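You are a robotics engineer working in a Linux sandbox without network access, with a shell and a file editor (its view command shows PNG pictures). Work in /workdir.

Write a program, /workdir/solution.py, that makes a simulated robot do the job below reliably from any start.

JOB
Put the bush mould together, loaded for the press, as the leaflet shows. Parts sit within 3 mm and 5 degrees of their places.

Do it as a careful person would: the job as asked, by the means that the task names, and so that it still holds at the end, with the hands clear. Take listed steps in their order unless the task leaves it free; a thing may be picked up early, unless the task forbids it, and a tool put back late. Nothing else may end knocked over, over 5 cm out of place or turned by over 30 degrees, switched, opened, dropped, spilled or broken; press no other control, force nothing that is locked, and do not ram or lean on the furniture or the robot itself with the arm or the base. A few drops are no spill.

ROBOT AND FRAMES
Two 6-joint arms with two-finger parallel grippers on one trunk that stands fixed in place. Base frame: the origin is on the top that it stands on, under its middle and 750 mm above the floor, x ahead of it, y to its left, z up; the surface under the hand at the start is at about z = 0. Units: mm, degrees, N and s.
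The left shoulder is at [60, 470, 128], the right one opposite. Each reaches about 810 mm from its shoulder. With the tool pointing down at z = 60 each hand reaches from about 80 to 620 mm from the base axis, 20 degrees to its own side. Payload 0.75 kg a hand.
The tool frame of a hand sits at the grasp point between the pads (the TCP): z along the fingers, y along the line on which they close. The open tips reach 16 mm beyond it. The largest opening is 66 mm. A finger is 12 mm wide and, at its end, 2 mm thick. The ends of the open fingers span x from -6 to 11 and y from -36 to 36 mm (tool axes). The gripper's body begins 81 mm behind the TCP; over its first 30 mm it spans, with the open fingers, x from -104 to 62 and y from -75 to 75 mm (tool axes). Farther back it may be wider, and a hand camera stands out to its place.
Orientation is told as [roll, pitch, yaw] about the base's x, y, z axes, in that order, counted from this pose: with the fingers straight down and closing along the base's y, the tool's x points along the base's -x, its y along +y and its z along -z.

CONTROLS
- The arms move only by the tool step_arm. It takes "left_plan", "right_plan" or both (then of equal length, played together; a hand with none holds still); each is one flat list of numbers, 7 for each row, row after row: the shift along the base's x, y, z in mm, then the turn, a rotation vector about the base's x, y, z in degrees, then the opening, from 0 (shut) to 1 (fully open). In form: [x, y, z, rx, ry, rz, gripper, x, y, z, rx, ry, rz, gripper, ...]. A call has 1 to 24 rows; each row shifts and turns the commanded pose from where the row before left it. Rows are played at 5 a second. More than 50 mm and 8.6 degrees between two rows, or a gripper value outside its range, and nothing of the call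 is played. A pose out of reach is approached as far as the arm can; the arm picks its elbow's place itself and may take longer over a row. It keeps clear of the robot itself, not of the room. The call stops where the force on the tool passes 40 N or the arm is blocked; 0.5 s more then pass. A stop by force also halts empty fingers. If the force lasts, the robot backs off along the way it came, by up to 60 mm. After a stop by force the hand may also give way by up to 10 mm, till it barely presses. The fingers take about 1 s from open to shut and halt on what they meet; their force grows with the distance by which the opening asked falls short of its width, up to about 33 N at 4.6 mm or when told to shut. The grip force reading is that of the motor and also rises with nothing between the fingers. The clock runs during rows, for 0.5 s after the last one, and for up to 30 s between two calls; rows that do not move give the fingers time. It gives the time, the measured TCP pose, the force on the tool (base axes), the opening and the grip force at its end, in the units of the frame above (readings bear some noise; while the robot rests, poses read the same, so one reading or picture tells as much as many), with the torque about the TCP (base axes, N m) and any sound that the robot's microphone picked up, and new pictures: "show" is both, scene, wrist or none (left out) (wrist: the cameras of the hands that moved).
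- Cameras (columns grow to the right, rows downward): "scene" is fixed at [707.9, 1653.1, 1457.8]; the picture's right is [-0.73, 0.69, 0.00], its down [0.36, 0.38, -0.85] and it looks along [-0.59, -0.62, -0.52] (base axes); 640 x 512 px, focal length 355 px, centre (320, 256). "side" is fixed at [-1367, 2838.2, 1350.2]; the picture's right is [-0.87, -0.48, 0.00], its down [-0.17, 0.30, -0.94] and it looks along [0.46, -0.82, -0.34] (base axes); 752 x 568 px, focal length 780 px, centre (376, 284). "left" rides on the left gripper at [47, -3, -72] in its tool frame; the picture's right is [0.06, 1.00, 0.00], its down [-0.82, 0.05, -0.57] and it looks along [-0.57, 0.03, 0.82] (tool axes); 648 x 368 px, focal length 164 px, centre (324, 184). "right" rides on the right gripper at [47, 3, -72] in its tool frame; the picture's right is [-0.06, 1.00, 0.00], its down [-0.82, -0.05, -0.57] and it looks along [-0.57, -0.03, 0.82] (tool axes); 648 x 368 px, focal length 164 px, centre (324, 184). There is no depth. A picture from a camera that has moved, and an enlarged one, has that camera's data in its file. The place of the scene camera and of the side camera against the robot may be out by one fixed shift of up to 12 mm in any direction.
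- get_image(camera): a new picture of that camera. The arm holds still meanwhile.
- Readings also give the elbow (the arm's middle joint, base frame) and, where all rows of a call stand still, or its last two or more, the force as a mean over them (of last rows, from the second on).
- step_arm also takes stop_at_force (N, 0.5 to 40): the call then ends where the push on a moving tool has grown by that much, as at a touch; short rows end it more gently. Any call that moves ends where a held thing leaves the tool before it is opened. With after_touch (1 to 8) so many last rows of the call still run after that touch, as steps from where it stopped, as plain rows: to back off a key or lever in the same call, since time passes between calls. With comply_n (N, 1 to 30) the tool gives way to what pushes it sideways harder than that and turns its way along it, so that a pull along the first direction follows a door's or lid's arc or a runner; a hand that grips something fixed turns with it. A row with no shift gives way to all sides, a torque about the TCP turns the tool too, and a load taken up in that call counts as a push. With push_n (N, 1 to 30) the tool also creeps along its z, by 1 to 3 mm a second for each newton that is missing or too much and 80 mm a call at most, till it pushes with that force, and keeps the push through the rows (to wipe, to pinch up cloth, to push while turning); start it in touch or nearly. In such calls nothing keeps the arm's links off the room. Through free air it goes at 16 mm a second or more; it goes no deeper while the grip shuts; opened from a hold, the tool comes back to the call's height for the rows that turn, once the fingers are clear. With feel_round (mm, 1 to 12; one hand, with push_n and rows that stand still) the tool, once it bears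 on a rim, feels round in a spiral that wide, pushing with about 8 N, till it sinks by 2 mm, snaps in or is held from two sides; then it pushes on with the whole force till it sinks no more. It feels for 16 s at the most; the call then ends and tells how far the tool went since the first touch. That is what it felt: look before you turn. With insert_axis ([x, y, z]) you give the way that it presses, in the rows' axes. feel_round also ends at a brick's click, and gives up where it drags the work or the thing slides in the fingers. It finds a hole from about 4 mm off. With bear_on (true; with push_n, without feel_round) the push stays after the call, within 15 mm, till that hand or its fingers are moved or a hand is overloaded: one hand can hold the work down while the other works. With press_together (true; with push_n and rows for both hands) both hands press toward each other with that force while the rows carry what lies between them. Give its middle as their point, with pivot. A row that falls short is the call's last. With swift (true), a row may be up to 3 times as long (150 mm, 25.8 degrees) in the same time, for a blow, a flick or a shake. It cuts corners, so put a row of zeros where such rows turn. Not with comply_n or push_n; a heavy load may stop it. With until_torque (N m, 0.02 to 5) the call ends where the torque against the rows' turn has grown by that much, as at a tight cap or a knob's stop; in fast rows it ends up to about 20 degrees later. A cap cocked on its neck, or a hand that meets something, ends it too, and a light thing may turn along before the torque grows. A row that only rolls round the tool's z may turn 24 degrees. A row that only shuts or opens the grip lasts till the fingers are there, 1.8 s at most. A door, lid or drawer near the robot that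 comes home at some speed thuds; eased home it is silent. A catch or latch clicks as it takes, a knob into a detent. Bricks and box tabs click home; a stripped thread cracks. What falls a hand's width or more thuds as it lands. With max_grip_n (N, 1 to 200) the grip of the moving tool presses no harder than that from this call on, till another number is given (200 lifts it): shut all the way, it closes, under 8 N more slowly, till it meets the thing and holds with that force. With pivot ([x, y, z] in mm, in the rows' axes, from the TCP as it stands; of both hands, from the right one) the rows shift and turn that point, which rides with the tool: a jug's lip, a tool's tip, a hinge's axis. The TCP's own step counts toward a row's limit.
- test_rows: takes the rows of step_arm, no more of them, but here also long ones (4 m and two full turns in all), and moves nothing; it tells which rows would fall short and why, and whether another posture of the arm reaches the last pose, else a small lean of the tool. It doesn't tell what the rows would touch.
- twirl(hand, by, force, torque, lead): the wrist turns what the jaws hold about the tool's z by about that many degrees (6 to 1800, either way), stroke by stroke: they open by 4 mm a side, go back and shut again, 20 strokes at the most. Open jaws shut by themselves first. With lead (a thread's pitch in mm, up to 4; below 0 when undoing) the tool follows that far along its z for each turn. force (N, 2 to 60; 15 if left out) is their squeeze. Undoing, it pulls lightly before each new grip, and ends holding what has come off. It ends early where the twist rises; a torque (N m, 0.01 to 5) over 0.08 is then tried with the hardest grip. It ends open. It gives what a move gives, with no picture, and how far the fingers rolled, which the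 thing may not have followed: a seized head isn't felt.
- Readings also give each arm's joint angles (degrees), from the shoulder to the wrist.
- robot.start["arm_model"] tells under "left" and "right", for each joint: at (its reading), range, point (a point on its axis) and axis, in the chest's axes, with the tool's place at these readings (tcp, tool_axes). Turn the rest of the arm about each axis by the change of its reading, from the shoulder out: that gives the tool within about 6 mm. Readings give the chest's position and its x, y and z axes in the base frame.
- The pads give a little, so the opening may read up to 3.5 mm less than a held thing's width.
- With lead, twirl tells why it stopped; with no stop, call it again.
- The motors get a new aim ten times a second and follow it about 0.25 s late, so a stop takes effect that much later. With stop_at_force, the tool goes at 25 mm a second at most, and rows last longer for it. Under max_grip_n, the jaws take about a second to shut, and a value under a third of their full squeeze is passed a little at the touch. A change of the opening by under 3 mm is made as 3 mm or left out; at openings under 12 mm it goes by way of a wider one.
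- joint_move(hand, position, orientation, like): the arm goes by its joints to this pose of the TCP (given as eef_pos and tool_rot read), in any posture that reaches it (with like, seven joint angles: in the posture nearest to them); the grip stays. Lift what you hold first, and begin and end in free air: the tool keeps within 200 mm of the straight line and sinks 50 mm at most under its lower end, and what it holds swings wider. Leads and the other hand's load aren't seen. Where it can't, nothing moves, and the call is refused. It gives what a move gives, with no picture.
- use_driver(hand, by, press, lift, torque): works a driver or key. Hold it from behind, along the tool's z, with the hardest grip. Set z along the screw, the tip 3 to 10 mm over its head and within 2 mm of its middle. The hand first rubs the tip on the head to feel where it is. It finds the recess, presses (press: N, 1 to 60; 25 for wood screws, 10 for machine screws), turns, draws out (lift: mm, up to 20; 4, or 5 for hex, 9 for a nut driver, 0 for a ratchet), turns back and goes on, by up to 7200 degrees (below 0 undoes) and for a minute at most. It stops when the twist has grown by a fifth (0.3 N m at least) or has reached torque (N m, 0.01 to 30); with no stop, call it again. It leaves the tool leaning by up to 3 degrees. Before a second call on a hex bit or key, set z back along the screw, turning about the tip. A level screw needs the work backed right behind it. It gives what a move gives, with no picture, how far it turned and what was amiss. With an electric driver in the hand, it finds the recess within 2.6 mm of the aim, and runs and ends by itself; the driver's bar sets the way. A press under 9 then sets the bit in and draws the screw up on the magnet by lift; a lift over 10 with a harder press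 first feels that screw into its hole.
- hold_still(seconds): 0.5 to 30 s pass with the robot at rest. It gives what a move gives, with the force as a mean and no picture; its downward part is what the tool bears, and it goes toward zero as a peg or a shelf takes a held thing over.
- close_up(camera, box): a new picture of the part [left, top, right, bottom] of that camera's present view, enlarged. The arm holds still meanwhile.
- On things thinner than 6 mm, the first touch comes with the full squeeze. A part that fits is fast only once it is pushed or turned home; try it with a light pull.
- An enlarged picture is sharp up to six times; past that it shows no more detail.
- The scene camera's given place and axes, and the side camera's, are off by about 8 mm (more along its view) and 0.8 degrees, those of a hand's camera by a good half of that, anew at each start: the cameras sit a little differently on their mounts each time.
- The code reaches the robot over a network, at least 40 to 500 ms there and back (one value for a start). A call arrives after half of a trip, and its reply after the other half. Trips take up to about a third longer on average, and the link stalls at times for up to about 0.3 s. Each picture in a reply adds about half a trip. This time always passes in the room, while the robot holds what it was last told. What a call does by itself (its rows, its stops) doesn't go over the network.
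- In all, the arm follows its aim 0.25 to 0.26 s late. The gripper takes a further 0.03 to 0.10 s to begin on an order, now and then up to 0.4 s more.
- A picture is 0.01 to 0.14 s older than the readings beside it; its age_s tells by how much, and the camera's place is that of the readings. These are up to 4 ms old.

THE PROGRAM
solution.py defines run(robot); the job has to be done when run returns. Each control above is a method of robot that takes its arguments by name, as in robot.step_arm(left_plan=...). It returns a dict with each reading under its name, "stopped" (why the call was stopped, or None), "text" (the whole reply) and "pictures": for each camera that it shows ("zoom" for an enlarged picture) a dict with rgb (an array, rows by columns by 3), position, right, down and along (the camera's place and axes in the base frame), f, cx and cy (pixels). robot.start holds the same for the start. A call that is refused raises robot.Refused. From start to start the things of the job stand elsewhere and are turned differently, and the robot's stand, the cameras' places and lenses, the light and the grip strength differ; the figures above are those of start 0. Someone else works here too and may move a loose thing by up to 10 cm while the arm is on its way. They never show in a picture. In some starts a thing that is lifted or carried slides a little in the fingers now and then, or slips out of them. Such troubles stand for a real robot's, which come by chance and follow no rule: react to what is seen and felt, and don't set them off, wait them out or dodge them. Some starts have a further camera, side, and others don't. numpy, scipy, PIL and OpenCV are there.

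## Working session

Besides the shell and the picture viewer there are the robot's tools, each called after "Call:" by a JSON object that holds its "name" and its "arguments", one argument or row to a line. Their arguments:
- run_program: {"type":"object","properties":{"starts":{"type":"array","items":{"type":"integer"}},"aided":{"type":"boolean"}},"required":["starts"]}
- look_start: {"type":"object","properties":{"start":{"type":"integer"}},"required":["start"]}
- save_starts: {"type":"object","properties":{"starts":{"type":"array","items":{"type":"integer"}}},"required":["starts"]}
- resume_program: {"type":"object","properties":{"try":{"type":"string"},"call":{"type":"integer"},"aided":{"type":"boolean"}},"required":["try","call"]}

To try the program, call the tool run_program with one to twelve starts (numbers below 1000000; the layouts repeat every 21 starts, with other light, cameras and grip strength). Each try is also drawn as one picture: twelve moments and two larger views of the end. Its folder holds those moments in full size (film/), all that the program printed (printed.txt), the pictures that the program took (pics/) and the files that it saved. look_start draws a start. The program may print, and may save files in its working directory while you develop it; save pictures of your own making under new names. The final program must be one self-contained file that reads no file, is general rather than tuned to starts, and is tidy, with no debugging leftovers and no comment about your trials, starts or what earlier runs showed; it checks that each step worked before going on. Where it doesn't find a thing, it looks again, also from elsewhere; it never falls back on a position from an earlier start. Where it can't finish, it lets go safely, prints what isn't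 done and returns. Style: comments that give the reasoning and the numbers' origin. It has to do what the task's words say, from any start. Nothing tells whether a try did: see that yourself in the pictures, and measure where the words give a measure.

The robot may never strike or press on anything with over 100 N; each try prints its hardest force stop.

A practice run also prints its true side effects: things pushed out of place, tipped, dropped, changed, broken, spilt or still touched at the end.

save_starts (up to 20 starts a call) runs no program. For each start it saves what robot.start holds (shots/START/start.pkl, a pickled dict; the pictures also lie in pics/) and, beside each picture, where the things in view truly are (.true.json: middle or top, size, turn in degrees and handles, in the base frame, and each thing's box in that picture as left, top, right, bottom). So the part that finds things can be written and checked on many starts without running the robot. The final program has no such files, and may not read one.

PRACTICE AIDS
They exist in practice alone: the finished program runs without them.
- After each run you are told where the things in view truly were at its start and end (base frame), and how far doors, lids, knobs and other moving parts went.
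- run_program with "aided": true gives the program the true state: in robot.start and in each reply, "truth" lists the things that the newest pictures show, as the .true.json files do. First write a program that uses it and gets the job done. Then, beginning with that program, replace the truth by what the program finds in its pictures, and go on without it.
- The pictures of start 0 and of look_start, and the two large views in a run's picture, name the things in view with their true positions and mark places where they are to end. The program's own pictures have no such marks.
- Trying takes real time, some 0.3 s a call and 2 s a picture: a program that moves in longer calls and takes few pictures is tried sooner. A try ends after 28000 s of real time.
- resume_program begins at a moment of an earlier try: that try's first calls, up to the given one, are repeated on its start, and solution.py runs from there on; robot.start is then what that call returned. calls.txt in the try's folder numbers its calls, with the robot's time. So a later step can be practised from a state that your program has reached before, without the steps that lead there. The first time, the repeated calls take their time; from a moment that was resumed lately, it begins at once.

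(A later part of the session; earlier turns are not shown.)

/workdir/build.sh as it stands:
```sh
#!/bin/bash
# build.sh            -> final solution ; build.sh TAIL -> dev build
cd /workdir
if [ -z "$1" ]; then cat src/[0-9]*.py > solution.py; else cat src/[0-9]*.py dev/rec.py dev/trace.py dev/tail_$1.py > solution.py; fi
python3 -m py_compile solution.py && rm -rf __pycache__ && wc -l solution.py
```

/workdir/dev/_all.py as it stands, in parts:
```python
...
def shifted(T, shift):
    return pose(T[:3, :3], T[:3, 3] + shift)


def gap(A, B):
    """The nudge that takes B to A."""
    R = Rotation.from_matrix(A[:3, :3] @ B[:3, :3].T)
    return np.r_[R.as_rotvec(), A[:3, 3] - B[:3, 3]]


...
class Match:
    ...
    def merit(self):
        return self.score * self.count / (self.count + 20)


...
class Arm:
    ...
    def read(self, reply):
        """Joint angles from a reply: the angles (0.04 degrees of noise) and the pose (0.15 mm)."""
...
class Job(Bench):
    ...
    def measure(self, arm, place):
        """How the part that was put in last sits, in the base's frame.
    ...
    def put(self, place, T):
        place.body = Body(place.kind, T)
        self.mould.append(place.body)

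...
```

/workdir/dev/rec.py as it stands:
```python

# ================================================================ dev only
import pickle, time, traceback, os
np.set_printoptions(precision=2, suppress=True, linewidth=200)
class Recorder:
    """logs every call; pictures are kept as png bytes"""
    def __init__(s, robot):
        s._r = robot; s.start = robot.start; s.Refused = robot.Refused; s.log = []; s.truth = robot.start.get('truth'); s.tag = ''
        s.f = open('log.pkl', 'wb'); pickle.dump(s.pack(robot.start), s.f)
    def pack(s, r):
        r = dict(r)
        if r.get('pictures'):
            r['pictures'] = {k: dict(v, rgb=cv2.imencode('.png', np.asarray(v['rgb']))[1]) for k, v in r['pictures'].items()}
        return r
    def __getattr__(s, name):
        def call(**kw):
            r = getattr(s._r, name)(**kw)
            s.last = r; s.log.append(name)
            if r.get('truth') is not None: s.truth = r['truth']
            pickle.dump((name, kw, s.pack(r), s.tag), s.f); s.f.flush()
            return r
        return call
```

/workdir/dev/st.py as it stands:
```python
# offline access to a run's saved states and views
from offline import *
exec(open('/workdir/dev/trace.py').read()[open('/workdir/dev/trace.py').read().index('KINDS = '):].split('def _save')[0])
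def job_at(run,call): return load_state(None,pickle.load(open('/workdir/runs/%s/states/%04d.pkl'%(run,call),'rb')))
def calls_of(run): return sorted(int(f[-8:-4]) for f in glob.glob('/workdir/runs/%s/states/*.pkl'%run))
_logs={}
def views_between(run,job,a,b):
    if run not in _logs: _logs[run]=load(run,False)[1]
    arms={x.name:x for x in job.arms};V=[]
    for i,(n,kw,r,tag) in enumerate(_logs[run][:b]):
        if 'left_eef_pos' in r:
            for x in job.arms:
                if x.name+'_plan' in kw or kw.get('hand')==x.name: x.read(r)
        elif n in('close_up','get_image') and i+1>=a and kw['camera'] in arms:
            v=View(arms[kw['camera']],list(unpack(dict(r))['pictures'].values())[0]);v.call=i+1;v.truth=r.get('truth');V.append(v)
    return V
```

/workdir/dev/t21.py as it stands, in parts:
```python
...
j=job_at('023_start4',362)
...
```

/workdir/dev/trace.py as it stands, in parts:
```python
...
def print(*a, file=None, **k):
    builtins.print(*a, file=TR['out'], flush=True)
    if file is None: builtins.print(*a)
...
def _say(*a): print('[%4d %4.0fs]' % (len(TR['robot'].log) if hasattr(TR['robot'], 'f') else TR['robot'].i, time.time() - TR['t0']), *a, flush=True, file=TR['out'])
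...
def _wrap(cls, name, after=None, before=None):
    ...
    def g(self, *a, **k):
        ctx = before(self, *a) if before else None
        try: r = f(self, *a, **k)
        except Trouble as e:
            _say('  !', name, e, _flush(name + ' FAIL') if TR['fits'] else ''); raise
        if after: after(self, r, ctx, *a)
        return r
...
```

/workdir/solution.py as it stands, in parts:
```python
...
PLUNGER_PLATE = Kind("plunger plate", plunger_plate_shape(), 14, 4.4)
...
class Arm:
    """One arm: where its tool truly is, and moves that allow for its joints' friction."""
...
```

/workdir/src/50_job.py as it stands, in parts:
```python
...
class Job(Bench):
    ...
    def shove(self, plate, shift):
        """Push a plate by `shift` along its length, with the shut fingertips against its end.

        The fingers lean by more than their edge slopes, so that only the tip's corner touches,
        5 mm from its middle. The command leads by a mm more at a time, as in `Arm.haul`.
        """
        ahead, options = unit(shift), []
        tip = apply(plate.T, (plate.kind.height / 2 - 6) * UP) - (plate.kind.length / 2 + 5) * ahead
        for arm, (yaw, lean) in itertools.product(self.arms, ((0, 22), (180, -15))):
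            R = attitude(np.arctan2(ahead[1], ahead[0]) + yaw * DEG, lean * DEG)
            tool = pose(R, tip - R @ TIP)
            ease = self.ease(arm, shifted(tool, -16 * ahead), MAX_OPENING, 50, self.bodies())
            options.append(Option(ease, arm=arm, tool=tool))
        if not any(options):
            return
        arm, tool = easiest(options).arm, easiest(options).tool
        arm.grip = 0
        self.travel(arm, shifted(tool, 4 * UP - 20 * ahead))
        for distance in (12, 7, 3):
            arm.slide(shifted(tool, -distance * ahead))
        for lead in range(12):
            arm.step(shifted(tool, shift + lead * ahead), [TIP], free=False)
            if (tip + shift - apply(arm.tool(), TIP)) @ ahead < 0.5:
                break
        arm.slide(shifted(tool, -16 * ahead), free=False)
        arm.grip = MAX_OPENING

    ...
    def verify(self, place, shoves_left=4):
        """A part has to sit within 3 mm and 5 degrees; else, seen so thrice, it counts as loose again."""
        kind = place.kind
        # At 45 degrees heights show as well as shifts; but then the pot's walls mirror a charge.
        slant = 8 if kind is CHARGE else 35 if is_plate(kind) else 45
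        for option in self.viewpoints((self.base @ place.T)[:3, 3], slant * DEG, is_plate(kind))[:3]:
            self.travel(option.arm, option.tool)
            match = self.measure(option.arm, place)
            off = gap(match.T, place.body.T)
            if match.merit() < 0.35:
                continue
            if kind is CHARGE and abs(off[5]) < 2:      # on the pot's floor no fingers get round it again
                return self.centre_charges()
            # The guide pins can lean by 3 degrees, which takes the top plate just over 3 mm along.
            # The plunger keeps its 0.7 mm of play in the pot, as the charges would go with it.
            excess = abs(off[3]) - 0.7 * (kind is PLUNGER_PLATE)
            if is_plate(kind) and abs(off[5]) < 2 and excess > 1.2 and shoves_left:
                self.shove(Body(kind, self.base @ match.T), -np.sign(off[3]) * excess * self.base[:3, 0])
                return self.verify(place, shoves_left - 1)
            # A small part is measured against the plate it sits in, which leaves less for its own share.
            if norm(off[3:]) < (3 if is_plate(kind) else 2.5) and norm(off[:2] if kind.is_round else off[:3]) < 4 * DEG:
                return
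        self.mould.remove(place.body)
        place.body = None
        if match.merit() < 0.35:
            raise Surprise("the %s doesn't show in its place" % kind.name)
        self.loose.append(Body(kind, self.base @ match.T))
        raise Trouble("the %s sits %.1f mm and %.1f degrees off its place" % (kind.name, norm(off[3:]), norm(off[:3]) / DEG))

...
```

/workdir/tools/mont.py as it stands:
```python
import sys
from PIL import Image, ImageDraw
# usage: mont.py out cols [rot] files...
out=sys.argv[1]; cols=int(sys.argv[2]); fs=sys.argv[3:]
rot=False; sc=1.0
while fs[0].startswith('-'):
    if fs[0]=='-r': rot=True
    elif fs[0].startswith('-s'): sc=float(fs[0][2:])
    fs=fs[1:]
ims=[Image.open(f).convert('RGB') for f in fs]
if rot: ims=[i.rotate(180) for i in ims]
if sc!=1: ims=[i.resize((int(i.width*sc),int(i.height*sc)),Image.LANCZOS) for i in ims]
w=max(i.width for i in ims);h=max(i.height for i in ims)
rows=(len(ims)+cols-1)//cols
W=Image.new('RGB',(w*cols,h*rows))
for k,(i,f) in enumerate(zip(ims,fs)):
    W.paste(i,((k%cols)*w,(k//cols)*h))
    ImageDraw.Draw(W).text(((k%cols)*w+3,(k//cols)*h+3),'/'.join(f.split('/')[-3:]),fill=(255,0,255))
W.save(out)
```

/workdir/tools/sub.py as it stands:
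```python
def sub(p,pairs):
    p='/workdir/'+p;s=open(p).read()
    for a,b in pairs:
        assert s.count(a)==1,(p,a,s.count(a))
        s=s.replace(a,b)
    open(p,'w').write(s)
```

```bash
cd /workdir/tools && python3 - <<'E'
from sub import sub
sub('src/50_job.py', [
('''        The fingers lean by more than their edge slopes, so that only the tip's corner touches,
        5 mm from its middle. The command leads by a mm more at a time, as in `Arm.haul`.
''', '''        The fingers lean by more than their edge slopes, so that only the tip's corner touches,
        5.5 mm from its middle. The command leads by a mm more at a time, as in `Arm.haul`.
'''),
("(plate.kind.length / 2 + 5) * ahead", "(plate.kind.length / 2 + 5.5) * ahead"),
('''            # The guide pins can lean by 3 degrees, which takes the top plate just over 3 mm along.
            # The plunger keeps its 0.7 mm of play in the pot, as the charges would go with it.
            excess = abs(off[3]) - 0.7 * (kind is PLUNGER_PLATE)
''', '''            # The guide pins can lean by 3 degrees, which takes the top plate about 3 mm along. So the
            # plates are centred; the plunger only so far as it must be, since it drags the charges.
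            excess = abs(off[3]) - 1.2 * (kind is PLUNGER_PLATE)
'''),
('''        # At 45 degrees heights show as well as shifts; but then the pot's walls mirror a charge.
''', '''        # From aslant heights show as well as shifts; but then the pot's walls mirror a charge.
''')])
E
cd /workdir; ./build.sh; diff dev/final_050.py solution.py; awk 'length>130' solution.py | wc -l; python3 -m pyflakes solution.py 2>/dev/null | head
```

```text
1962 solution.py
1717c1717
<     def viewpoints(self, point, slant):
---
>     def viewpoints(self, point, slant, both_ends=False):
1719c1719,1720
<         from 200 mm; the easiest first, and the arm that is there."""
---
>         from 200 mm; the easiest first, and the arm that is there. `both_ends` of the mould show
>         only from straight beside it."""
1722,1723c1723,1724
<         for arm, yaw in itertools.product(self.arms, yaw_of(self.base) + np.array([90, -90, 55, -55, 125, -125]) * DEG):
<             R = attitude(yaw, slant - ahead)
---
>         for arm, yaw in itertools.product(self.arms, (90, -90, 55, -55, 125, -125)):
>             R = attitude(yaw_of(self.base) + yaw * DEG, slant - ahead)
1726c1727
<             options.append(Option(ease, arm=arm, tool=tool))
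---
>             options.append(Option(ease + 30 * (both_ends and abs(yaw) == 90), arm=arm, tool=tool))
1744,1745c1745,1747
<             base = fit(BASE.shape, base, [view], np.r_[[0.3 * DEG] * 3, 2, 2, 0.5], 2, 0.25, self.built(base)[1:]).T
<         others, play = self.built(base)[:-1], 2.5 if kind is CHARGE else 1.5 if is_plate(kind) else 0.6
---
>             spread = np.r_[0.3 * DEG, 0.3 * DEG, DEG, 5, 5, 1]
>             base = fit(BASE.shape, base, [view], spread, 2, 0.25, self.built(base)[1:], level(base)).T
>         others, play = self.built(base)[:-1], 0.6 if kind.is_round else 2.5
1747c1749,1750
<         home = fit(kind.shape, base @ seat, [view], spread, 1.5, 0.25, others)
---
>         home = best(fit(kind.shape, base @ flat(x, 0) @ seat, [view], spread, 1.5, 0.25, others)
>                     for x in ((0, 2.5, -2.5) if is_plate(kind) else (0,)))
1805a1809,1835
>     def shove(self, plate, shift):
>         """Push a plate by `shift` along its length, with the shut fingertips against its end.
> 
>         The fingers lean by more than their edge slopes, so that only the tip's corner touches,
>         5.5 mm from its middle. The command leads by a mm more at a time, as in `Arm.haul`.
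>         """
>         ahead, options = unit(shift), []
>         tip = apply(plate.T, (plate.kind.height / 2 - 6) * UP) - (plate.kind.length / 2 + 5.5) * ahead
>         for arm, (yaw, lean) in itertools.product(self.arms, ((0, 22), (180, -15))):
>             R = attitude(np.arctan2(ahead[1], ahead[0]) + yaw * DEG, lean * DEG)
>             tool = pose(R, tip - R @ TIP)
>             ease = self.ease(arm, shifted(tool, -16 * ahead), MAX_OPENING, 50, self.bodies())
>             options.append(Option(ease, arm=arm, tool=tool))
>         if not any(options):
>             return
>         arm, tool = easiest(options).arm, easiest(options).tool
>         arm.grip = 0
>         self.travel(arm, shifted(tool, 4 * UP - 20 * ahead))
>         for distance in (12, 7, 3):
>             arm.slide(shifted(tool, -distance * ahead))
>         for lead in range(12):
>             arm.step(shifted(tool, shift + lead * ahead), [TIP], free=False)
>             if (tip + shift - apply(arm.tool(), TIP)) @ ahead < 0.5:
>                 break
>         arm.slide(shifted(tool, -16 * ahead), free=False)
>         arm.grip = MAX_OPENING
> 
1810c1840
<     def verify(self, place):
---
>     def verify(self, place, shoves_left=4):
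1813,1814c1843,1845
<         # At 45 degrees heights show as well as shifts; but then the pot's walls mirror a charge.
<         for option in self.viewpoints((self.base @ place.T)[:3, 3], (8 if kind is CHARGE else 45) * DEG)[:3]:
---
>         # From aslant heights show as well as shifts; but then the pot's walls mirror a charge.
>         slant = 8 if kind is CHARGE else 35 if is_plate(kind) else 45
>         for option in self.viewpoints((self.base @ place.T)[:3, 3], slant * DEG, is_plate(kind))[:3]:
1821a1853,1858
>             # The guide pins can lean by 3 degrees, which takes the top plate about 3 mm along. So the
>             # plates are centred; the plunger only so far as it must be, since it drags the charges.
>             excess = abs(off[3]) - 1.2 * (kind is PLUNGER_PLATE)
>             if is_plate(kind) and abs(off[5]) < 2 and excess > 1.2 and shoves_left:
>                 self.shove(Body(kind, self.base @ match.T), -np.sign(off[3]) * excess * self.base[:3, 0])
>                 return self.verify(place, shoves_left - 1)
0
```

```bash
cd /workdir/dev && cat > t44.py <<'E'
from st import *
import re
for run in ('056_start52','057_start40','058_start36'):
    L=[l for l in open('/workdir/runs/%s/trace.txt'%run) if 'SITS p' in l]
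    for l in (L[0],L[3],L[-1]):
        call=int(l[1:5]); st=max(c for c in calls_of(run) if c<call); j=job_at(run,st)
        v=views_between(run,j,call,call)[-1]; v.arm.picture=lambda *a:v; out=[]
        for dz,dx in ((0,0),(3,0),(4,0),(8,0),(14,0)):
            pl=j.to_do[0]; j.put(pl,shifted(pl.T,(dx,0,-dz))); m=j.measure(v.arm,pl); g=gap(m.T,pl.body.T); j.mould.pop()
            out.append('%d:%s %.2f'%(dz,g[3:].round(1),m.merit()))
        print(run[-2:],pl.kind.name[:3],*out,flush=True)
E
python3 t44.py
```

```text
Traceback (most recent call last):
  File "/workdir/dev/t44.py", line 9, in <module>
    pl=j.to_do[0]; j.put(pl,shifted(pl.T,(dx,0,-dz))); m=j.measure(v.arm,pl); g=gap(m.T,pl.body.T); j.mould.pop()
                                                         ~~~~~~~~~^^^^^^^^^^
  File "/workdir/dev/_all.py", line 1742, in measure
    base = self.look_at_mould(view, members, Body(kind, self.base @ seat))
  File "/workdir/dev/_all.py", line 1571, in look_at_mould
    raise Surprise("the mould isn't where it was")
offline.Surprise: the mould isn't where it was
```

```bash
cd /workdir && for r in 054_start34 056_start52 057_start40 058_start36; do echo $r; grep -A1 "SITS p" runs/$r/trace.txt | grep merits | sed 's/.*merits//' | awk '{printf "%s,%s | ", $1,$2}'; echo; done; python3 tools/mont.py /tmp/v.png 2 $(ls runs/056_start52/ann/*verify_p* | sed -n '1p;2p;6p;7p')
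```

```text
054_start34
0.56/484,0.74/178 | 0.57/502,0.78/176 | 0.50/482,0.69/178 | 0.62/478,0.73/176 | 0.51/477,0.50/176 | 0.56/480,0.63/178 | 
056_start52
0.66/361,0.63/178 | 0.60/340,0.57/178 | 0.67/355,0.63/178 | 0.63/357,0.62/178 | 0.61/341,0.59/178 | 0.66/537,0.63/178 | 0.62/516,0.63/178 | 0.67/549,0.65/178 | 0.58/539,0.64/178 | 0.68/523,0.63/178 | 
057_start40
0.65/334,0.60/178 | 0.61/333,0.60/177 | 0.59/337,0.61/178 | 0.61/331,0.59/178 | 0.61/334,0.61/178 | 0.61/338,0.63/178 | 0.61/485,0.64/178 | 0.61/480,0.62/178 | 0.61/503,0.66/178 | 0.59/481,0.65/178 | 0.61/494,0.66/178 | 
058_start36
0.60/330,0.58/178 | 0.61/368,0.58/178 | 0.63/331,0.59/178 | 0.60/331,0.59/178 | 0.60/375,0.55/178 | 0.62/482,0.64/178 | 0.62/548,0.62/178 | 0.66/481,0.65/178 | 0.61/482,0.64/178 | 0.68/556,0.63/178 | 
```

View /tmp/v.png

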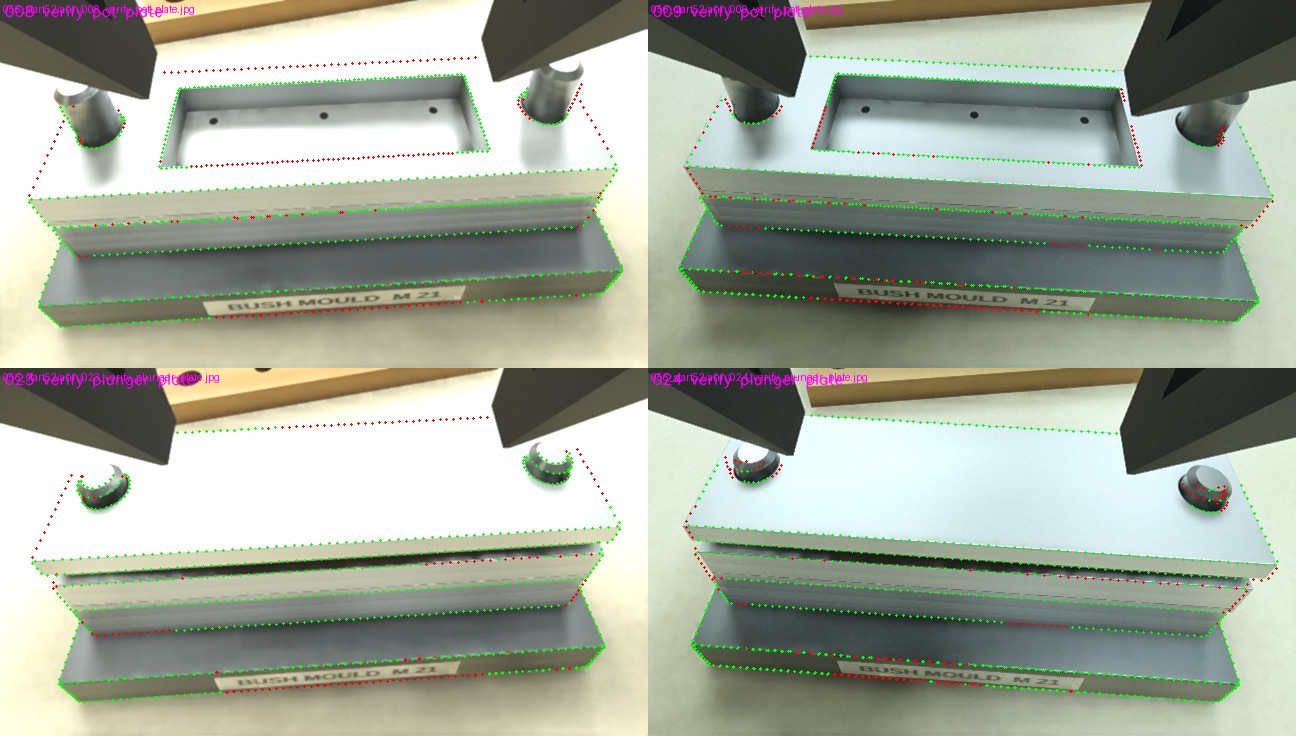

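```bash
cd /workdir/dev && python3 - <<'E'
s=open('t44.py').read()
s=s.replace("pl=j.to_do[0]; j.put(pl,shifted(pl.T,(dx,0,-dz))); m=j.measure(v.arm,pl); g=gap(m.T,pl.body.T); j.mould.pop()\n","pl=j.to_do[0]; j.put(pl,shifted(pl.T,(dx,0,-dz)))\n            try: m=j.measure(v.arm,pl)\n            except Trouble: out.append('%d:lost'%dz); continue\n            finally: j.mould.pop()\n            g=gap(m.T,pl.body.T)\n")
open('t44.py','w').write(s)
E
python3 t44.py
```

```text
52 pot 0:[-0.9  0.5 -1.1] 0.54 3:lost 4:lost 8:lost 14:lost
52 pot 0:[-1.9  0.6 -1. ] 0.56 3:lost 4:lost 8:lost 14:lost
52 plu 0:[-0.2 -0.2 -0.4] 0.82 3:[-0.1 -0.3  2.5] 0.85 4:[-0.1 -0.3  3.5] 0.85 8:[-0.1 -0.3  7.5] 0.85 14:[-0.1 -0.3 13.5] 0.85
40 pot 0:[ 0.3  0.2 -0.8] 0.77 3:lost 4:lost 8:lost 14:lost
40 pot 0:[ 0.4 -0.1 -0.8] 0.75 3:lost 4:lost 8:lost 14:lost
40 plu 0:[-0.3 -0.  -0.5] 0.86 3:[-0.4  0.3  2. ] 0.84 4:[-0.2 -0.1  3.5] 0.88 8:[-0.2 -0.1  7.5] 0.88 14:[-0.2 -0.1 13.5] 0.88
36 pot 0:[ 1.1 -0.4 -0.9] 0.78 3:lost 4:lost 8:lost 14:lost
36 pot 0:[-2.2  0.2 -0.9] 0.78 3:lost 4:lost 8:lost 14:lost
36 plu 0:[-0.1  0.2 -0.4] 0.87 3:[-0.1  0.5  2.1] 0.85 4:[0.1 0.1 3.5] 0.88 8:[0.1 0.1 7.5] 0.88 14:[ 0.1  0.1 13.5] 0.88
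```

```bash
cd /workdir && cat > dev/x_note.py <<'E'
_wrap(Job, 'shove', lambda s, r, c, pl, d: _say('  SHOVED', pl.kind.name, s.active and s.active.name, (s.base[:3, :3].T @ d).round(1)))
E
cat dev/x_note.py >> dev/trace.py && rm dev/x_note.py && ./build.sh job
```

```text
2084 solution.py
```

Call:
{"name": "run_program", "arguments": {
  "starts": [224,213,219,223,125,300]
}}

```text
start 224: the program ran to its end; ended at 1038 s after 555 calls; force stops 0; side effects: none; picture: runs/059_start224/film.png
truly, at the start (base frame, mm): mould base middle [240.0, 20.0, 12.0], turned -90.0 degrees; guide pin middle [365.0, 124.0, 50.0], turned -90.0 degrees; guide pin middle [365.0, -84.0, 50.0], turned -90.0 degrees; core pin middle [107.0, -9.0, 20.0], turned 73.0 degrees; inner tube middle [421.0, 38.0, 12.0], turned -56.0 degrees; outer shell middle [209.0, 335.0, 12.0], turned 154.0 degrees; core pin middle [312.0, 95.0, 20.0], turned -136.0 degrees; inner tube middle [424.0, 137.0, 12.0], turned 84.0 degrees; outer shell middle [404.0, 342.0, 12.0], turned -168.0 degrees; core pin middle [100.0, -122.0, 20.0], turned -149.0 degrees; inner tube middle [148.0, 148.0, 12.0], turned -162.0 degrees; outer shell middle [205.0, 255.0, 12.0], turned 159.0 degrees; cavity plate middle [193.0, -230.0, 12.0], turned -88.0 degrees; pot plate middle [296.0, -226.0, 10.0], turned -83.0 degrees; rubber charge middle [97.0, 295.0, 6.0], turned -156.0 degrees; rubber charge middle [283.0, 252.0, 6.0], turned 24.0 degrees
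truly, at the end (base frame, mm): mould base middle [240.0, 20.0, 12.0], turned -90.0 degrees; guide pin middle [240.0, 105.0, 51.0], turned -102.0 degrees; guide pin middle [240.0, -67.0, 51.0], turned -79.0 degrees; core pin middle [240.0, 67.0, 27.0], turned 33.0 degrees; inner tube middle [240.0, 67.0, 36.0], turned 34.0 degrees; outer shell middle [240.0, -28.0, 36.0], turned 107.0 degrees; core pin middle [240.0, 20.0, 27.0], turned -149.0 degrees; inner tube middle [240.0, 20.0, 36.0], turned 175.0 degrees; outer shell middle [240.0, 66.0, 36.0], turned 133.0 degrees; core pin middle [240.0, -27.0, 27.0], turned -146.0 degrees; inner tube middle [240.0, -27.0, 36.0], turned 174.0 degrees; outer shell middle [239.0, 19.0, 36.0], turned 149.0 degrees; cavity plate middle [240.0, 19.0, 36.0], turned -90.0 degrees; pot plate middle [240.0, 19.0, 58.0], turned -90.0 degrees; rubber charge middle [240.0, 49.0, 58.0], turned 90.0 degrees; rubber charge middle [240.0, -9.0, 58.0], turned -90.0 degrees
The mould is together and loaded.

start 213: the program ran to its end; ended at 1027 s after 531 calls; force stops 0; side effects: none; picture: runs/059_start213/film.png
truly, at the start (base frame, mm): mould base middle [307.0, -39.0, 12.0], turned -80.0 degrees; guide pin middle [415.0, 74.0, 50.0], turned -90.0 degrees; guide pin middle [415.0, -134.0, 50.0], turned -90.0 degrees; core pin middle [278.0, 242.0, 20.0], turned -14.0 degrees; inner tube middle [395.0, 128.0, 12.0], turned 54.0 degrees; outer shell middle [324.0, 161.0, 12.0], turned 5.0 degrees; core pin middle [280.0, 150.0, 20.0], turned -66.0 degrees; inner tube middle [389.0, 200.0, 12.0], turned 102.0 degrees; outer shell middle [141.0, 4.0, 12.0], turned -147.0 degrees; core pin middle [80.0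, -8.0, 20.0], turned -7.0 degrees; inner tube middle [470.0, 18.0, 12.0], turned 174.0 degrees; outer shell middle [193.0, 147.0, 12.0], turned 12.0 degrees; cavity plate middle [130.0, -224.0, 12.0], turned -175.0 degrees; pot plate middle [338.0, -404.0, 10.0], turned 88.0 degrees; rubber charge middle [347.0, 287.0, 6.0], turned 108.0 degrees; rubber charge middle [185.0, 77.0, 6.0], turned 50.0 degrees
truly, at the end (base frame, mm): mould base middle [307.0, -39.0, 12.0], turned -80.0 degrees; guide pin middle [291.0, 45.0, 51.0], turned -107.0 degrees; guide pin middle [322.0, -124.0, 51.0], turned -77.0 degrees; core pin middle [307.0, -40.0, 27.0], turned -34.0 degrees; inner tube middle [315.0, -85.0, 36.0], turned 47.0 degrees; outer shell middle [306.0, -40.0, 36.0], turned -104.0 degrees; core pin middle [315.0, -85.0, 27.0], turned -114.0 degrees; outer shell middle [315.0, -86.0, 36.0], turned -129.0 degrees; inner tube middle [299.0, 7.0, 36.0], turned 93.0 degrees; outer shell middle [299.0, 6.0, 36.0], turned 9.0 degrees; cavity plate middle [307.0, -40.0, 36.0], turned -80.0 degrees; pot plate middle [307.0, -39.0, 58.0], turned 100.0 degrees; rubber charge middle [301.0, -10.0, 58.0], turned 101.0 degrees; rubber charge middle [312.0, -68.0, 58.0], turned 100.0 degrees; plunger plate middle [307.0, -39.0, 75.0], turned 101.0 degrees; set button middle [235.0, 357.0, 6.0], turned -40.0 degrees
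The mould is together and loaded.

start 219: the program ran to its end; ended at 1095 s after 590 calls; force stops 0; side effects: none; picture: runs/059_start219/film.png
truly, at the start (base frame, mm): mould base middle [230.0, -73.0, 12.0], turned -82.0 degrees; guide pin middle [348.0, 32.0, 50.0], turned -87.0 degrees; guide pin middle [360.0, -176.0, 50.0], turned -87.0 degrees; core pin middle [315.0, 244.0, 20.0], turned 143.0 degrees; inner tube middle [413.0, -79.0, 12.0], turned -169.0 degrees; outer shell middle [135.0, 40.0, 12.0], turned 82.0 degrees; core pin middle [222.0, -264.0, 20.0], turned 49.0 degrees; inner tube middle [159.0, 214.0, 12.0], turned -102.0 degrees; outer shell middle [409.0, 263.0, 12.0], turned 7.0 degrees; core pin middle [208.0, -217.0, 20.0], turned 130.0 degrees; inner tube middle [86.0, -6.0, 12.0], turned -37.0 degrees; outer shell middle [216.0, 185.0, 12.0], turned -112.0 degrees; cavity plate middle [69.0, -206.0, 12.0], turned -76.0 degrees; pot plate middle [287.0, -335.0, 10.0], turned -90.0 degrees; rubber charge middle [346.0, 113.0, 6.0], turned -36.0 degrees; rubber charge middle [400.0, 192.0, 6.0], turned -70.0 degrees
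truly, at the end (base frame, mm): mould base middle [230.0, -73.0, 12.0], turned -82.0 degrees; guide pin middle [218.0, 12.0, 51.0], turned -93.0 degrees; guide pin middle [241.0, -159.0, 51.0], turned -74.0 degrees; core pin middle [236.0, -120.0, 27.0], turned 77.0 degrees; inner tube middle [236.0, -120.0, 36.0], turned -57.0 degrees; outer shell middle [236.0, -120.0, 36.0], turned 52.0 degrees; core pin middle [230.0, -73.0, 27.0], turned 75.0 degrees; inner tube middle [229.0, -73.0, 36.0], turned 41.0 degrees; outer shell middle [230.0, -74.0, 36.0], turned 180.0 degrees; core pin middle [224.0, -27.0, 27.0], turned 154.0 degrees; outer shell middle [224.0, -27.0, 36.0], turned -131.0 degrees; cavity plate middle [230.0, -73.0, 36.0], turned -82.0 degrees; pot plate middle [230.0, -74.0, 58.0], turned -82.0 degrees; rubber charge middle [234.0, -102.0, 58.0], turned -81.0 degrees; rubber charge middle [226.0, -44.0, 58.0], turned -82.0 degrees; plunger plate middle [229.0, -74.0, 75.0], turned -82.0 degrees
The outer shell came to rest 24 mm above its place; aiming again.
The mould is together and loaded.

start 223: the program ran to its end; ended at 1120 s after 536 calls; force stops 0; side effects: none; picture: runs/059_start223/film.png
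truly, at the start (base frame, mm): mould base middle [250.0, 16.0, 12.0], turned -93.0 degrees; guide pin middle [365.0, 124.0, 50.0], turned -90.0 degrees; guide pin middle [365.0, -84.0, 50.0], turned -90.0 degrees; core pin middle [289.0, -127.0, 20.0], turned -14.0 degrees; inner tube middle [80.0, 5.0, 12.0], turned -97.0 degrees; outer shell middle [95.0, -57.0, 12.0], turned -35.0 degrees; core pin middle [169.0, 16.0, 20.0], turned 134.0 degrees; inner tube middle [369.0, 176.0, 12.0], turned -98.0 degrees; outer shell middle [110.0, 321.0, 12.0], turned 152.0 degrees; core pin middle [419.0, 27.0, 20.0], turned 174.0 degrees; inner tube middle [303.0, 334.0, 12.0], turned -56.0 degrees; outer shell middle [378.0, 352.0, 12.0], turned 26.0 degrees; cavity plate middle [65.0, -241.0, 12.0], turned 155.0 degrees; pot plate middle [260.0, -276.0, 10.0], turned -80.0 degrees; rubber charge middle [289.0, 277.0, 6.0], turned -36.0 degrees; rubber charge middle [85.0, 189.0, 6.0], turned -44.0 degrees
truly, at the end (base frame, mm): mould base middle [250.0, 16.0, 12.0], turned -93.0 degrees; guide pin middle [254.0, 101.0, 51.0], turned -105.0 degrees; guide pin middle [246.0, -71.0, 51.0], turned -81.0 degrees; core pin middle [252.0, 63.0, 27.0], turned 9.0 degrees; outer shell middle [251.0, 15.0, 36.0], turned -35.0 degrees; core pin middle [250.0, 16.0, 27.0], turned 144.0 degrees; inner tube middle [250.0, 16.0, 36.0], turned -80.0 degrees; outer shell middle [253.0, 62.0, 36.0], turned 169.0 degrees; core pin middle [248.0, -31.0, 27.0], turned 125.0 degrees; inner tube middle [248.0, -31.0, 36.0], turned -118.0 degrees; outer shell middle [248.0, -32.0, 36.0], turned -48.0 degrees; cavity plate middle [250.0, 15.0, 36.0], turned 87.0 degrees; pot plate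 middle [250.0, 15.0, 58.0], turned -93.0 degrees; rubber charge middle [248.0, -13.0, 58.0], turned -93.0 degrees; rubber charge middle [250.0, 44.0, 58.0], turned -93.0 degrees; plunger plate middle [249.0, 14.0, 75.0], turned -93.0 degrees
The mould is together and loaded.

start 125: the program ran to its end; ended at 1071 s after 637 calls; force stops 0; side effects: none; picture: runs/059_start125/film.png
truly, at the start (base frame, mm): mould base middle [310.0, -57.0, 12.0], turned -90.0 degrees; guide pin middle [415.0, 74.0, 50.0], turned -90.0 degrees; guide pin middle [415.0, -134.0, 50.0], turned -90.0 degrees; core pin middle [299.0, 103.0, 20.0], turned -149.0 degrees; inner tube middle [411.0, 176.0, 12.0], turned -157.0 degrees; outer shell middle [193.0, -126.0, 12.0], turned -41.0 degrees; core pin middle [342.0, 123.0, 20.0], turned -57.0 degrees; inner tube middle [94.0, 212.0, 12.0], turned 40.0 degrees; outer shell middle [245.0, 184.0, 12.0], turned -14.0 degrees; core pin middle [437.0, -194.0, 20.0], turned 142.0 degrees; inner tube middle [412.0, 234.0, 12.0], turned -90.0 degrees; outer shell middle [302.0, 257.0, 12.0], turned -179.0 degrees; cavity plate middle [154.0, -278.0, 12.0], turned 2.0 degrees; pot plate middle [355.0, -304.0, 10.0], turned -86.0 degrees; rubber charge middle [157.0, -26.0, 6.0], turned 145.0 degrees; rubber charge middle [397.0, 345.0, 6.0], turned -106.0 degrees
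truly, at the end (base frame, mm): mould base middle [310.0, -57.0, 12.0], turned -90.0 degrees; guide pin middle [309.0, 29.0, 51.0], turned -101.0 degrees; guide pin middle [310.0, -143.0, 51.0], turned -98.0 degrees; core pin middle [310.0, -10.0, 27.0], turned -12.0 degrees; inner tube middle [310.0, -103.0, 36.0], turned 156.0 degrees; outer shell middle [310.0, -104.0, 36.0], turned -16.0 degrees; core pin middle [310.0, -104.0, 27.0], turned -70.0 degrees; inner tube middle [309.0, -57.0, 36.0], turned 55.0 degrees; outer shell middle [309.0, -9.0, 36.0], turned -44.0 degrees; inner tube middle [309.0, -10.0, 36.0], turned -149.0 degrees; outer shell middle [309.0, -57.0, 36.0], turned 164.0 degrees; cavity plate middle [310.0, -57.0, 36.0], turned -90.0 degrees; pot plate middle [310.0, -57.0, 58.0], turned -90.0 degrees; rubber charge middle [310.0, -86.0, 58.0], turned 90.0 degrees; rubber charge middle [310.0, -29.0, 58.0], turned -91.0 degrees; plunger plate middle [310.0, -58.0, 75.0], turned 90.0 degrees
Trying again: the right arm was stopped: stopped in row 7 (right hand): the held thing left the tool; the commanded pose is now the measured one.
Trying again: the fingers stand 2.9 mm apart, so they don't hold the cavity plate.
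Trying again: a pose is out of the left arm's reach.
The mould is together and loaded.

start 300: the program ran to its end; ended at 994 s after 547 calls; force stops 0; side effects: none; picture: runs/059_start300/film.png
truly, at the start (base frame, mm): mould base middle [301.0, -14.0, 12.0], turned -95.0 degrees; guide pin middle [441.0, 96.0, 50.0], turned -84.0 degrees; guide pin middle [461.0, -111.0, 50.0], turned -84.0 degrees; core pin middle [337.0, -165.0, 20.0], turned 148.0 degrees; inner tube middle [169.0, -20.0, 12.0], turned -11.0 degrees; outer shell middle [569.0, 230.0, 12.0], turned 18.0 degrees; core pin middle [224.0, 179.0, 20.0], turned 43.0 degrees; inner tube middle [349.0, 215.0, 12.0], turned 17.0 degrees; outer shell middle [425.0, 199.0, 12.0], turned 121.0 degrees; core pin middle [167.0, -60.0, 20.0], turned 121.0 degrees; inner tube middle [351.0, 287.0, 12.0], turned 37.0 degrees; outer shell middle [86.0, 148.0, 12.0], turned 71.0 degrees; cavity plate middle [172.0, -240.0, 12.0], turned 149.0 degrees; pot plate middle [331.0, -304.0, 10.0], turned -94.0 degrees; rubber charge middle [109.0, 30.0, 6.0], turned 118.0 degrees; rubber charge middle [294.0, 180.0, 6.0], turned -103.0 degrees
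truly, at the end (base frame, mm): mould base middle [301.0, -14.0, 12.0], turned -95.0 degrees; guide pin middle [309.0, 73.0, 51.0], turned -86.0 degrees; guide pin middle [294.0, -99.0, 51.0], turned -77.0 degrees; core pin middle [304.0, 33.0, 27.0], turned -173.0 degrees; inner tube middle [297.0, -60.0, 36.0], turned 0.0 degrees; outer shell middle [306.0, 33.0, 36.0], turned -48.0 degrees; core pin middle [297.0, -61.0, 27.0], turned -10.0 degrees; inner tube middle [304.0, 33.0, 36.0], turned -49.0 degrees; outer shell middle [301.0, -14.0, 36.0], turned 93.0 degrees; inner tube middle [301.0, -14.0, 36.0], turned 2.0 degrees; outer shell middle [297.0, -60.0, 36.0], turned 68.0 degrees; cavity plate middle [301.0, -13.0, 36.0], turned 85.0 degrees; pot plate middle [301.0, -12.0, 58.0], turned -95.0 degrees; rubber charge middle [305.0, 15.0, 58.0], turned 85.0 degrees; rubber charge middle [300.0, -42.0, 58.0], turned -95.0 degrees; plunger plate middle [302.0, -12.0, 75.0], turned -95.0 degrees
The mould is together and loaded.
```

```bash
cd /workdir; ls runs | tail -8; for d in runs/059_start*; do echo == $d; grep -E -A1 "SITS p|SITS cav|SHOVED" $d/trace.txt | cut -c1-200 | head -30; done
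```

```text
057_start40
058_start36
059_start125
059_start213
059_start219
059_start223
059_start224
059_start300
== runs/059_start125
[ 420  863s]   SITS cavity plate [-0.5 -0.  -0.1] deg [-0.6  0.6 -0.7] mm home 0.81 raised 0.81
[ 420  863s]        #42 merits 0.67/827 0.57/178 0.81/394
--
[ 533 1143s]   SITS pot plate [-0.8  0.1 -0.1] deg [-0.1  0.4 -0.8] mm home 0.78 raised 0.78
[ 533 1143s]        #61 merits 0.66/324 0.65/178 0.78/385
--
[ 634 1338s]   SITS plunger plate [-0.7 -0.1  0.3] deg [ 0.3  0.3 -0.6] mm home 0.87 raised 0.89
[ 634 1338s]        #76 merits 0.64/480 0.69/178 0.87/211
== runs/059_start213
[ 336  688s]   SITS cavity plate [-0.5  0.   0.1] deg [ 0.4 -0.2 -0.7] mm home 0.80 raised 0.80
[ 336  688s]        #37 merits 0.65/865 0.60/178 0.80/426
--
[ 447  975s]   SITS pot plate [-0.8  0.1  0.2] deg [ 0.  -0.3 -0.8] mm home 0.80 raised 0.80
[ 447  975s]        #53 merits 0.61/351 0.63/178 0.80/422
--
[ 528 1160s]   SITS plunger plate [-0.6  0.2  0.4] deg [ 0.  -0.  -0.5] mm home 0.87 raised 0.88
[ 528 1160s]        #64 merits 0.63/538 0.69/178 0.87/245
== runs/059_start219
[ 366  784s]   SITS cavity plate [-0.8  0.1  0.3] deg [-0.4 -0.4 -0.8] mm home 0.78 raised 0.79
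[ 366  784s]        #34 merits 0.65/802 0.56/178 0.78/419
--
[ 508 1118s]   SITS pot plate [-0.8  0.1  0.3] deg [ 0.4 -0.5 -0.9] mm home 0.78 raised 0.78
[ 508 1118s]        #54 merits 0.61/356 0.63/178 0.78/413
--
[ 587 1312s]   SITS plunger plate [-0.6  0.1  0.5] deg [ 0.8 -0.4 -0.5] mm home 0.87 raised 0.88
[ 587 1312s]        #66 merits 0.64/520 0.63/178 0.87/239
== runs/059_start223
[ 327  724s]   SITS cavity plate [-0.7  0.1  0.1] deg [ 0.7 -0.1 -0.9] mm home 0.79 raised 0.80
[ 327  724s]        #37 merits 0.75/552 0.56/178 0.80/375
--
[ 444 1083s]   SITS pot plate [-0.8  0.   0.2] deg [ 1.7 -0.1 -1.1] mm home 0.80 raised 0.81
[ 444 1083s]        #55 merits 0.64/330 0.61/178 0.80/377
--
[ 453 1118s]   SHOVED pot plate right [-1.7 -0.   0. ]
[ 456 1125s]   SITS pot plate [-0.8  0.1  0.3] deg [ 0.6 -0.1 -1. ] mm home 0.80 raised 0.80
[ 456 1125s]        #56 merits 0.66/330 0.62/178 0.80/377
--
[ 533 1311s]   SITS plunger plate [-0.8 -0.   0.4] deg [ 1.9 -0.4 -0.6] mm home 0.85 raised 0.88
[ 533 1311s]        #67 merits 0.62/480 0.63/178 0.85/196
== runs/059_start224
[ 359  707s]   SITS cavity plate [-0.6  0.1  0.2] deg [ 0.8 -0.2 -0.6] mm home 0.72 raised 0.73
[ 359  707s]        #48 merits 0.66/858 0.49/178 0.72/408
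--
[ 469  977s]   SITS pot plate [-0.9  0.1 -0.3] deg [ 0.9 -0.3 -0.7] mm home 0.74 raised 0.75
[ 469  977s]        #67 merits 0.56/336 0.51/177 0.74/394
--
[ 552 1180s]   SITS plunger plate [-0.4  0.1 -0.3] deg [ 1.4 -0.2 -0.2] mm home 0.87 raised 0.87
[ 552 1180s]        #78 merits 0.51/508 0.53/177 0.87/233
== runs/059_start300
[ 344  682s]   SITS cavity plate [-0.7 -0.  -0. ] deg [-0.8  0.3 -0.8] mm home 0.79 raised 0.79
[ 344  682s]        #36 merits 0.68/862 0.61/178 0.79/433
--
[ 464 1071s]   SITS pot plate [-1.1  0.1 -0.3] deg [-1.1  0.  -1. ] mm home 0.79 raised 0.80
[ 464 1071s]        #57 merits 0.61/411 0.72/178 0.79/422
--
[ 544 1262s]   SITS plunger plate [-0.9 -0.1 -0.4] deg [-2.1  1.1 -0.4] mm home 0.81 raised 0.84
[ 544 1262s]        #68 merits 0.54/565 0.76/178 0.81/249
```

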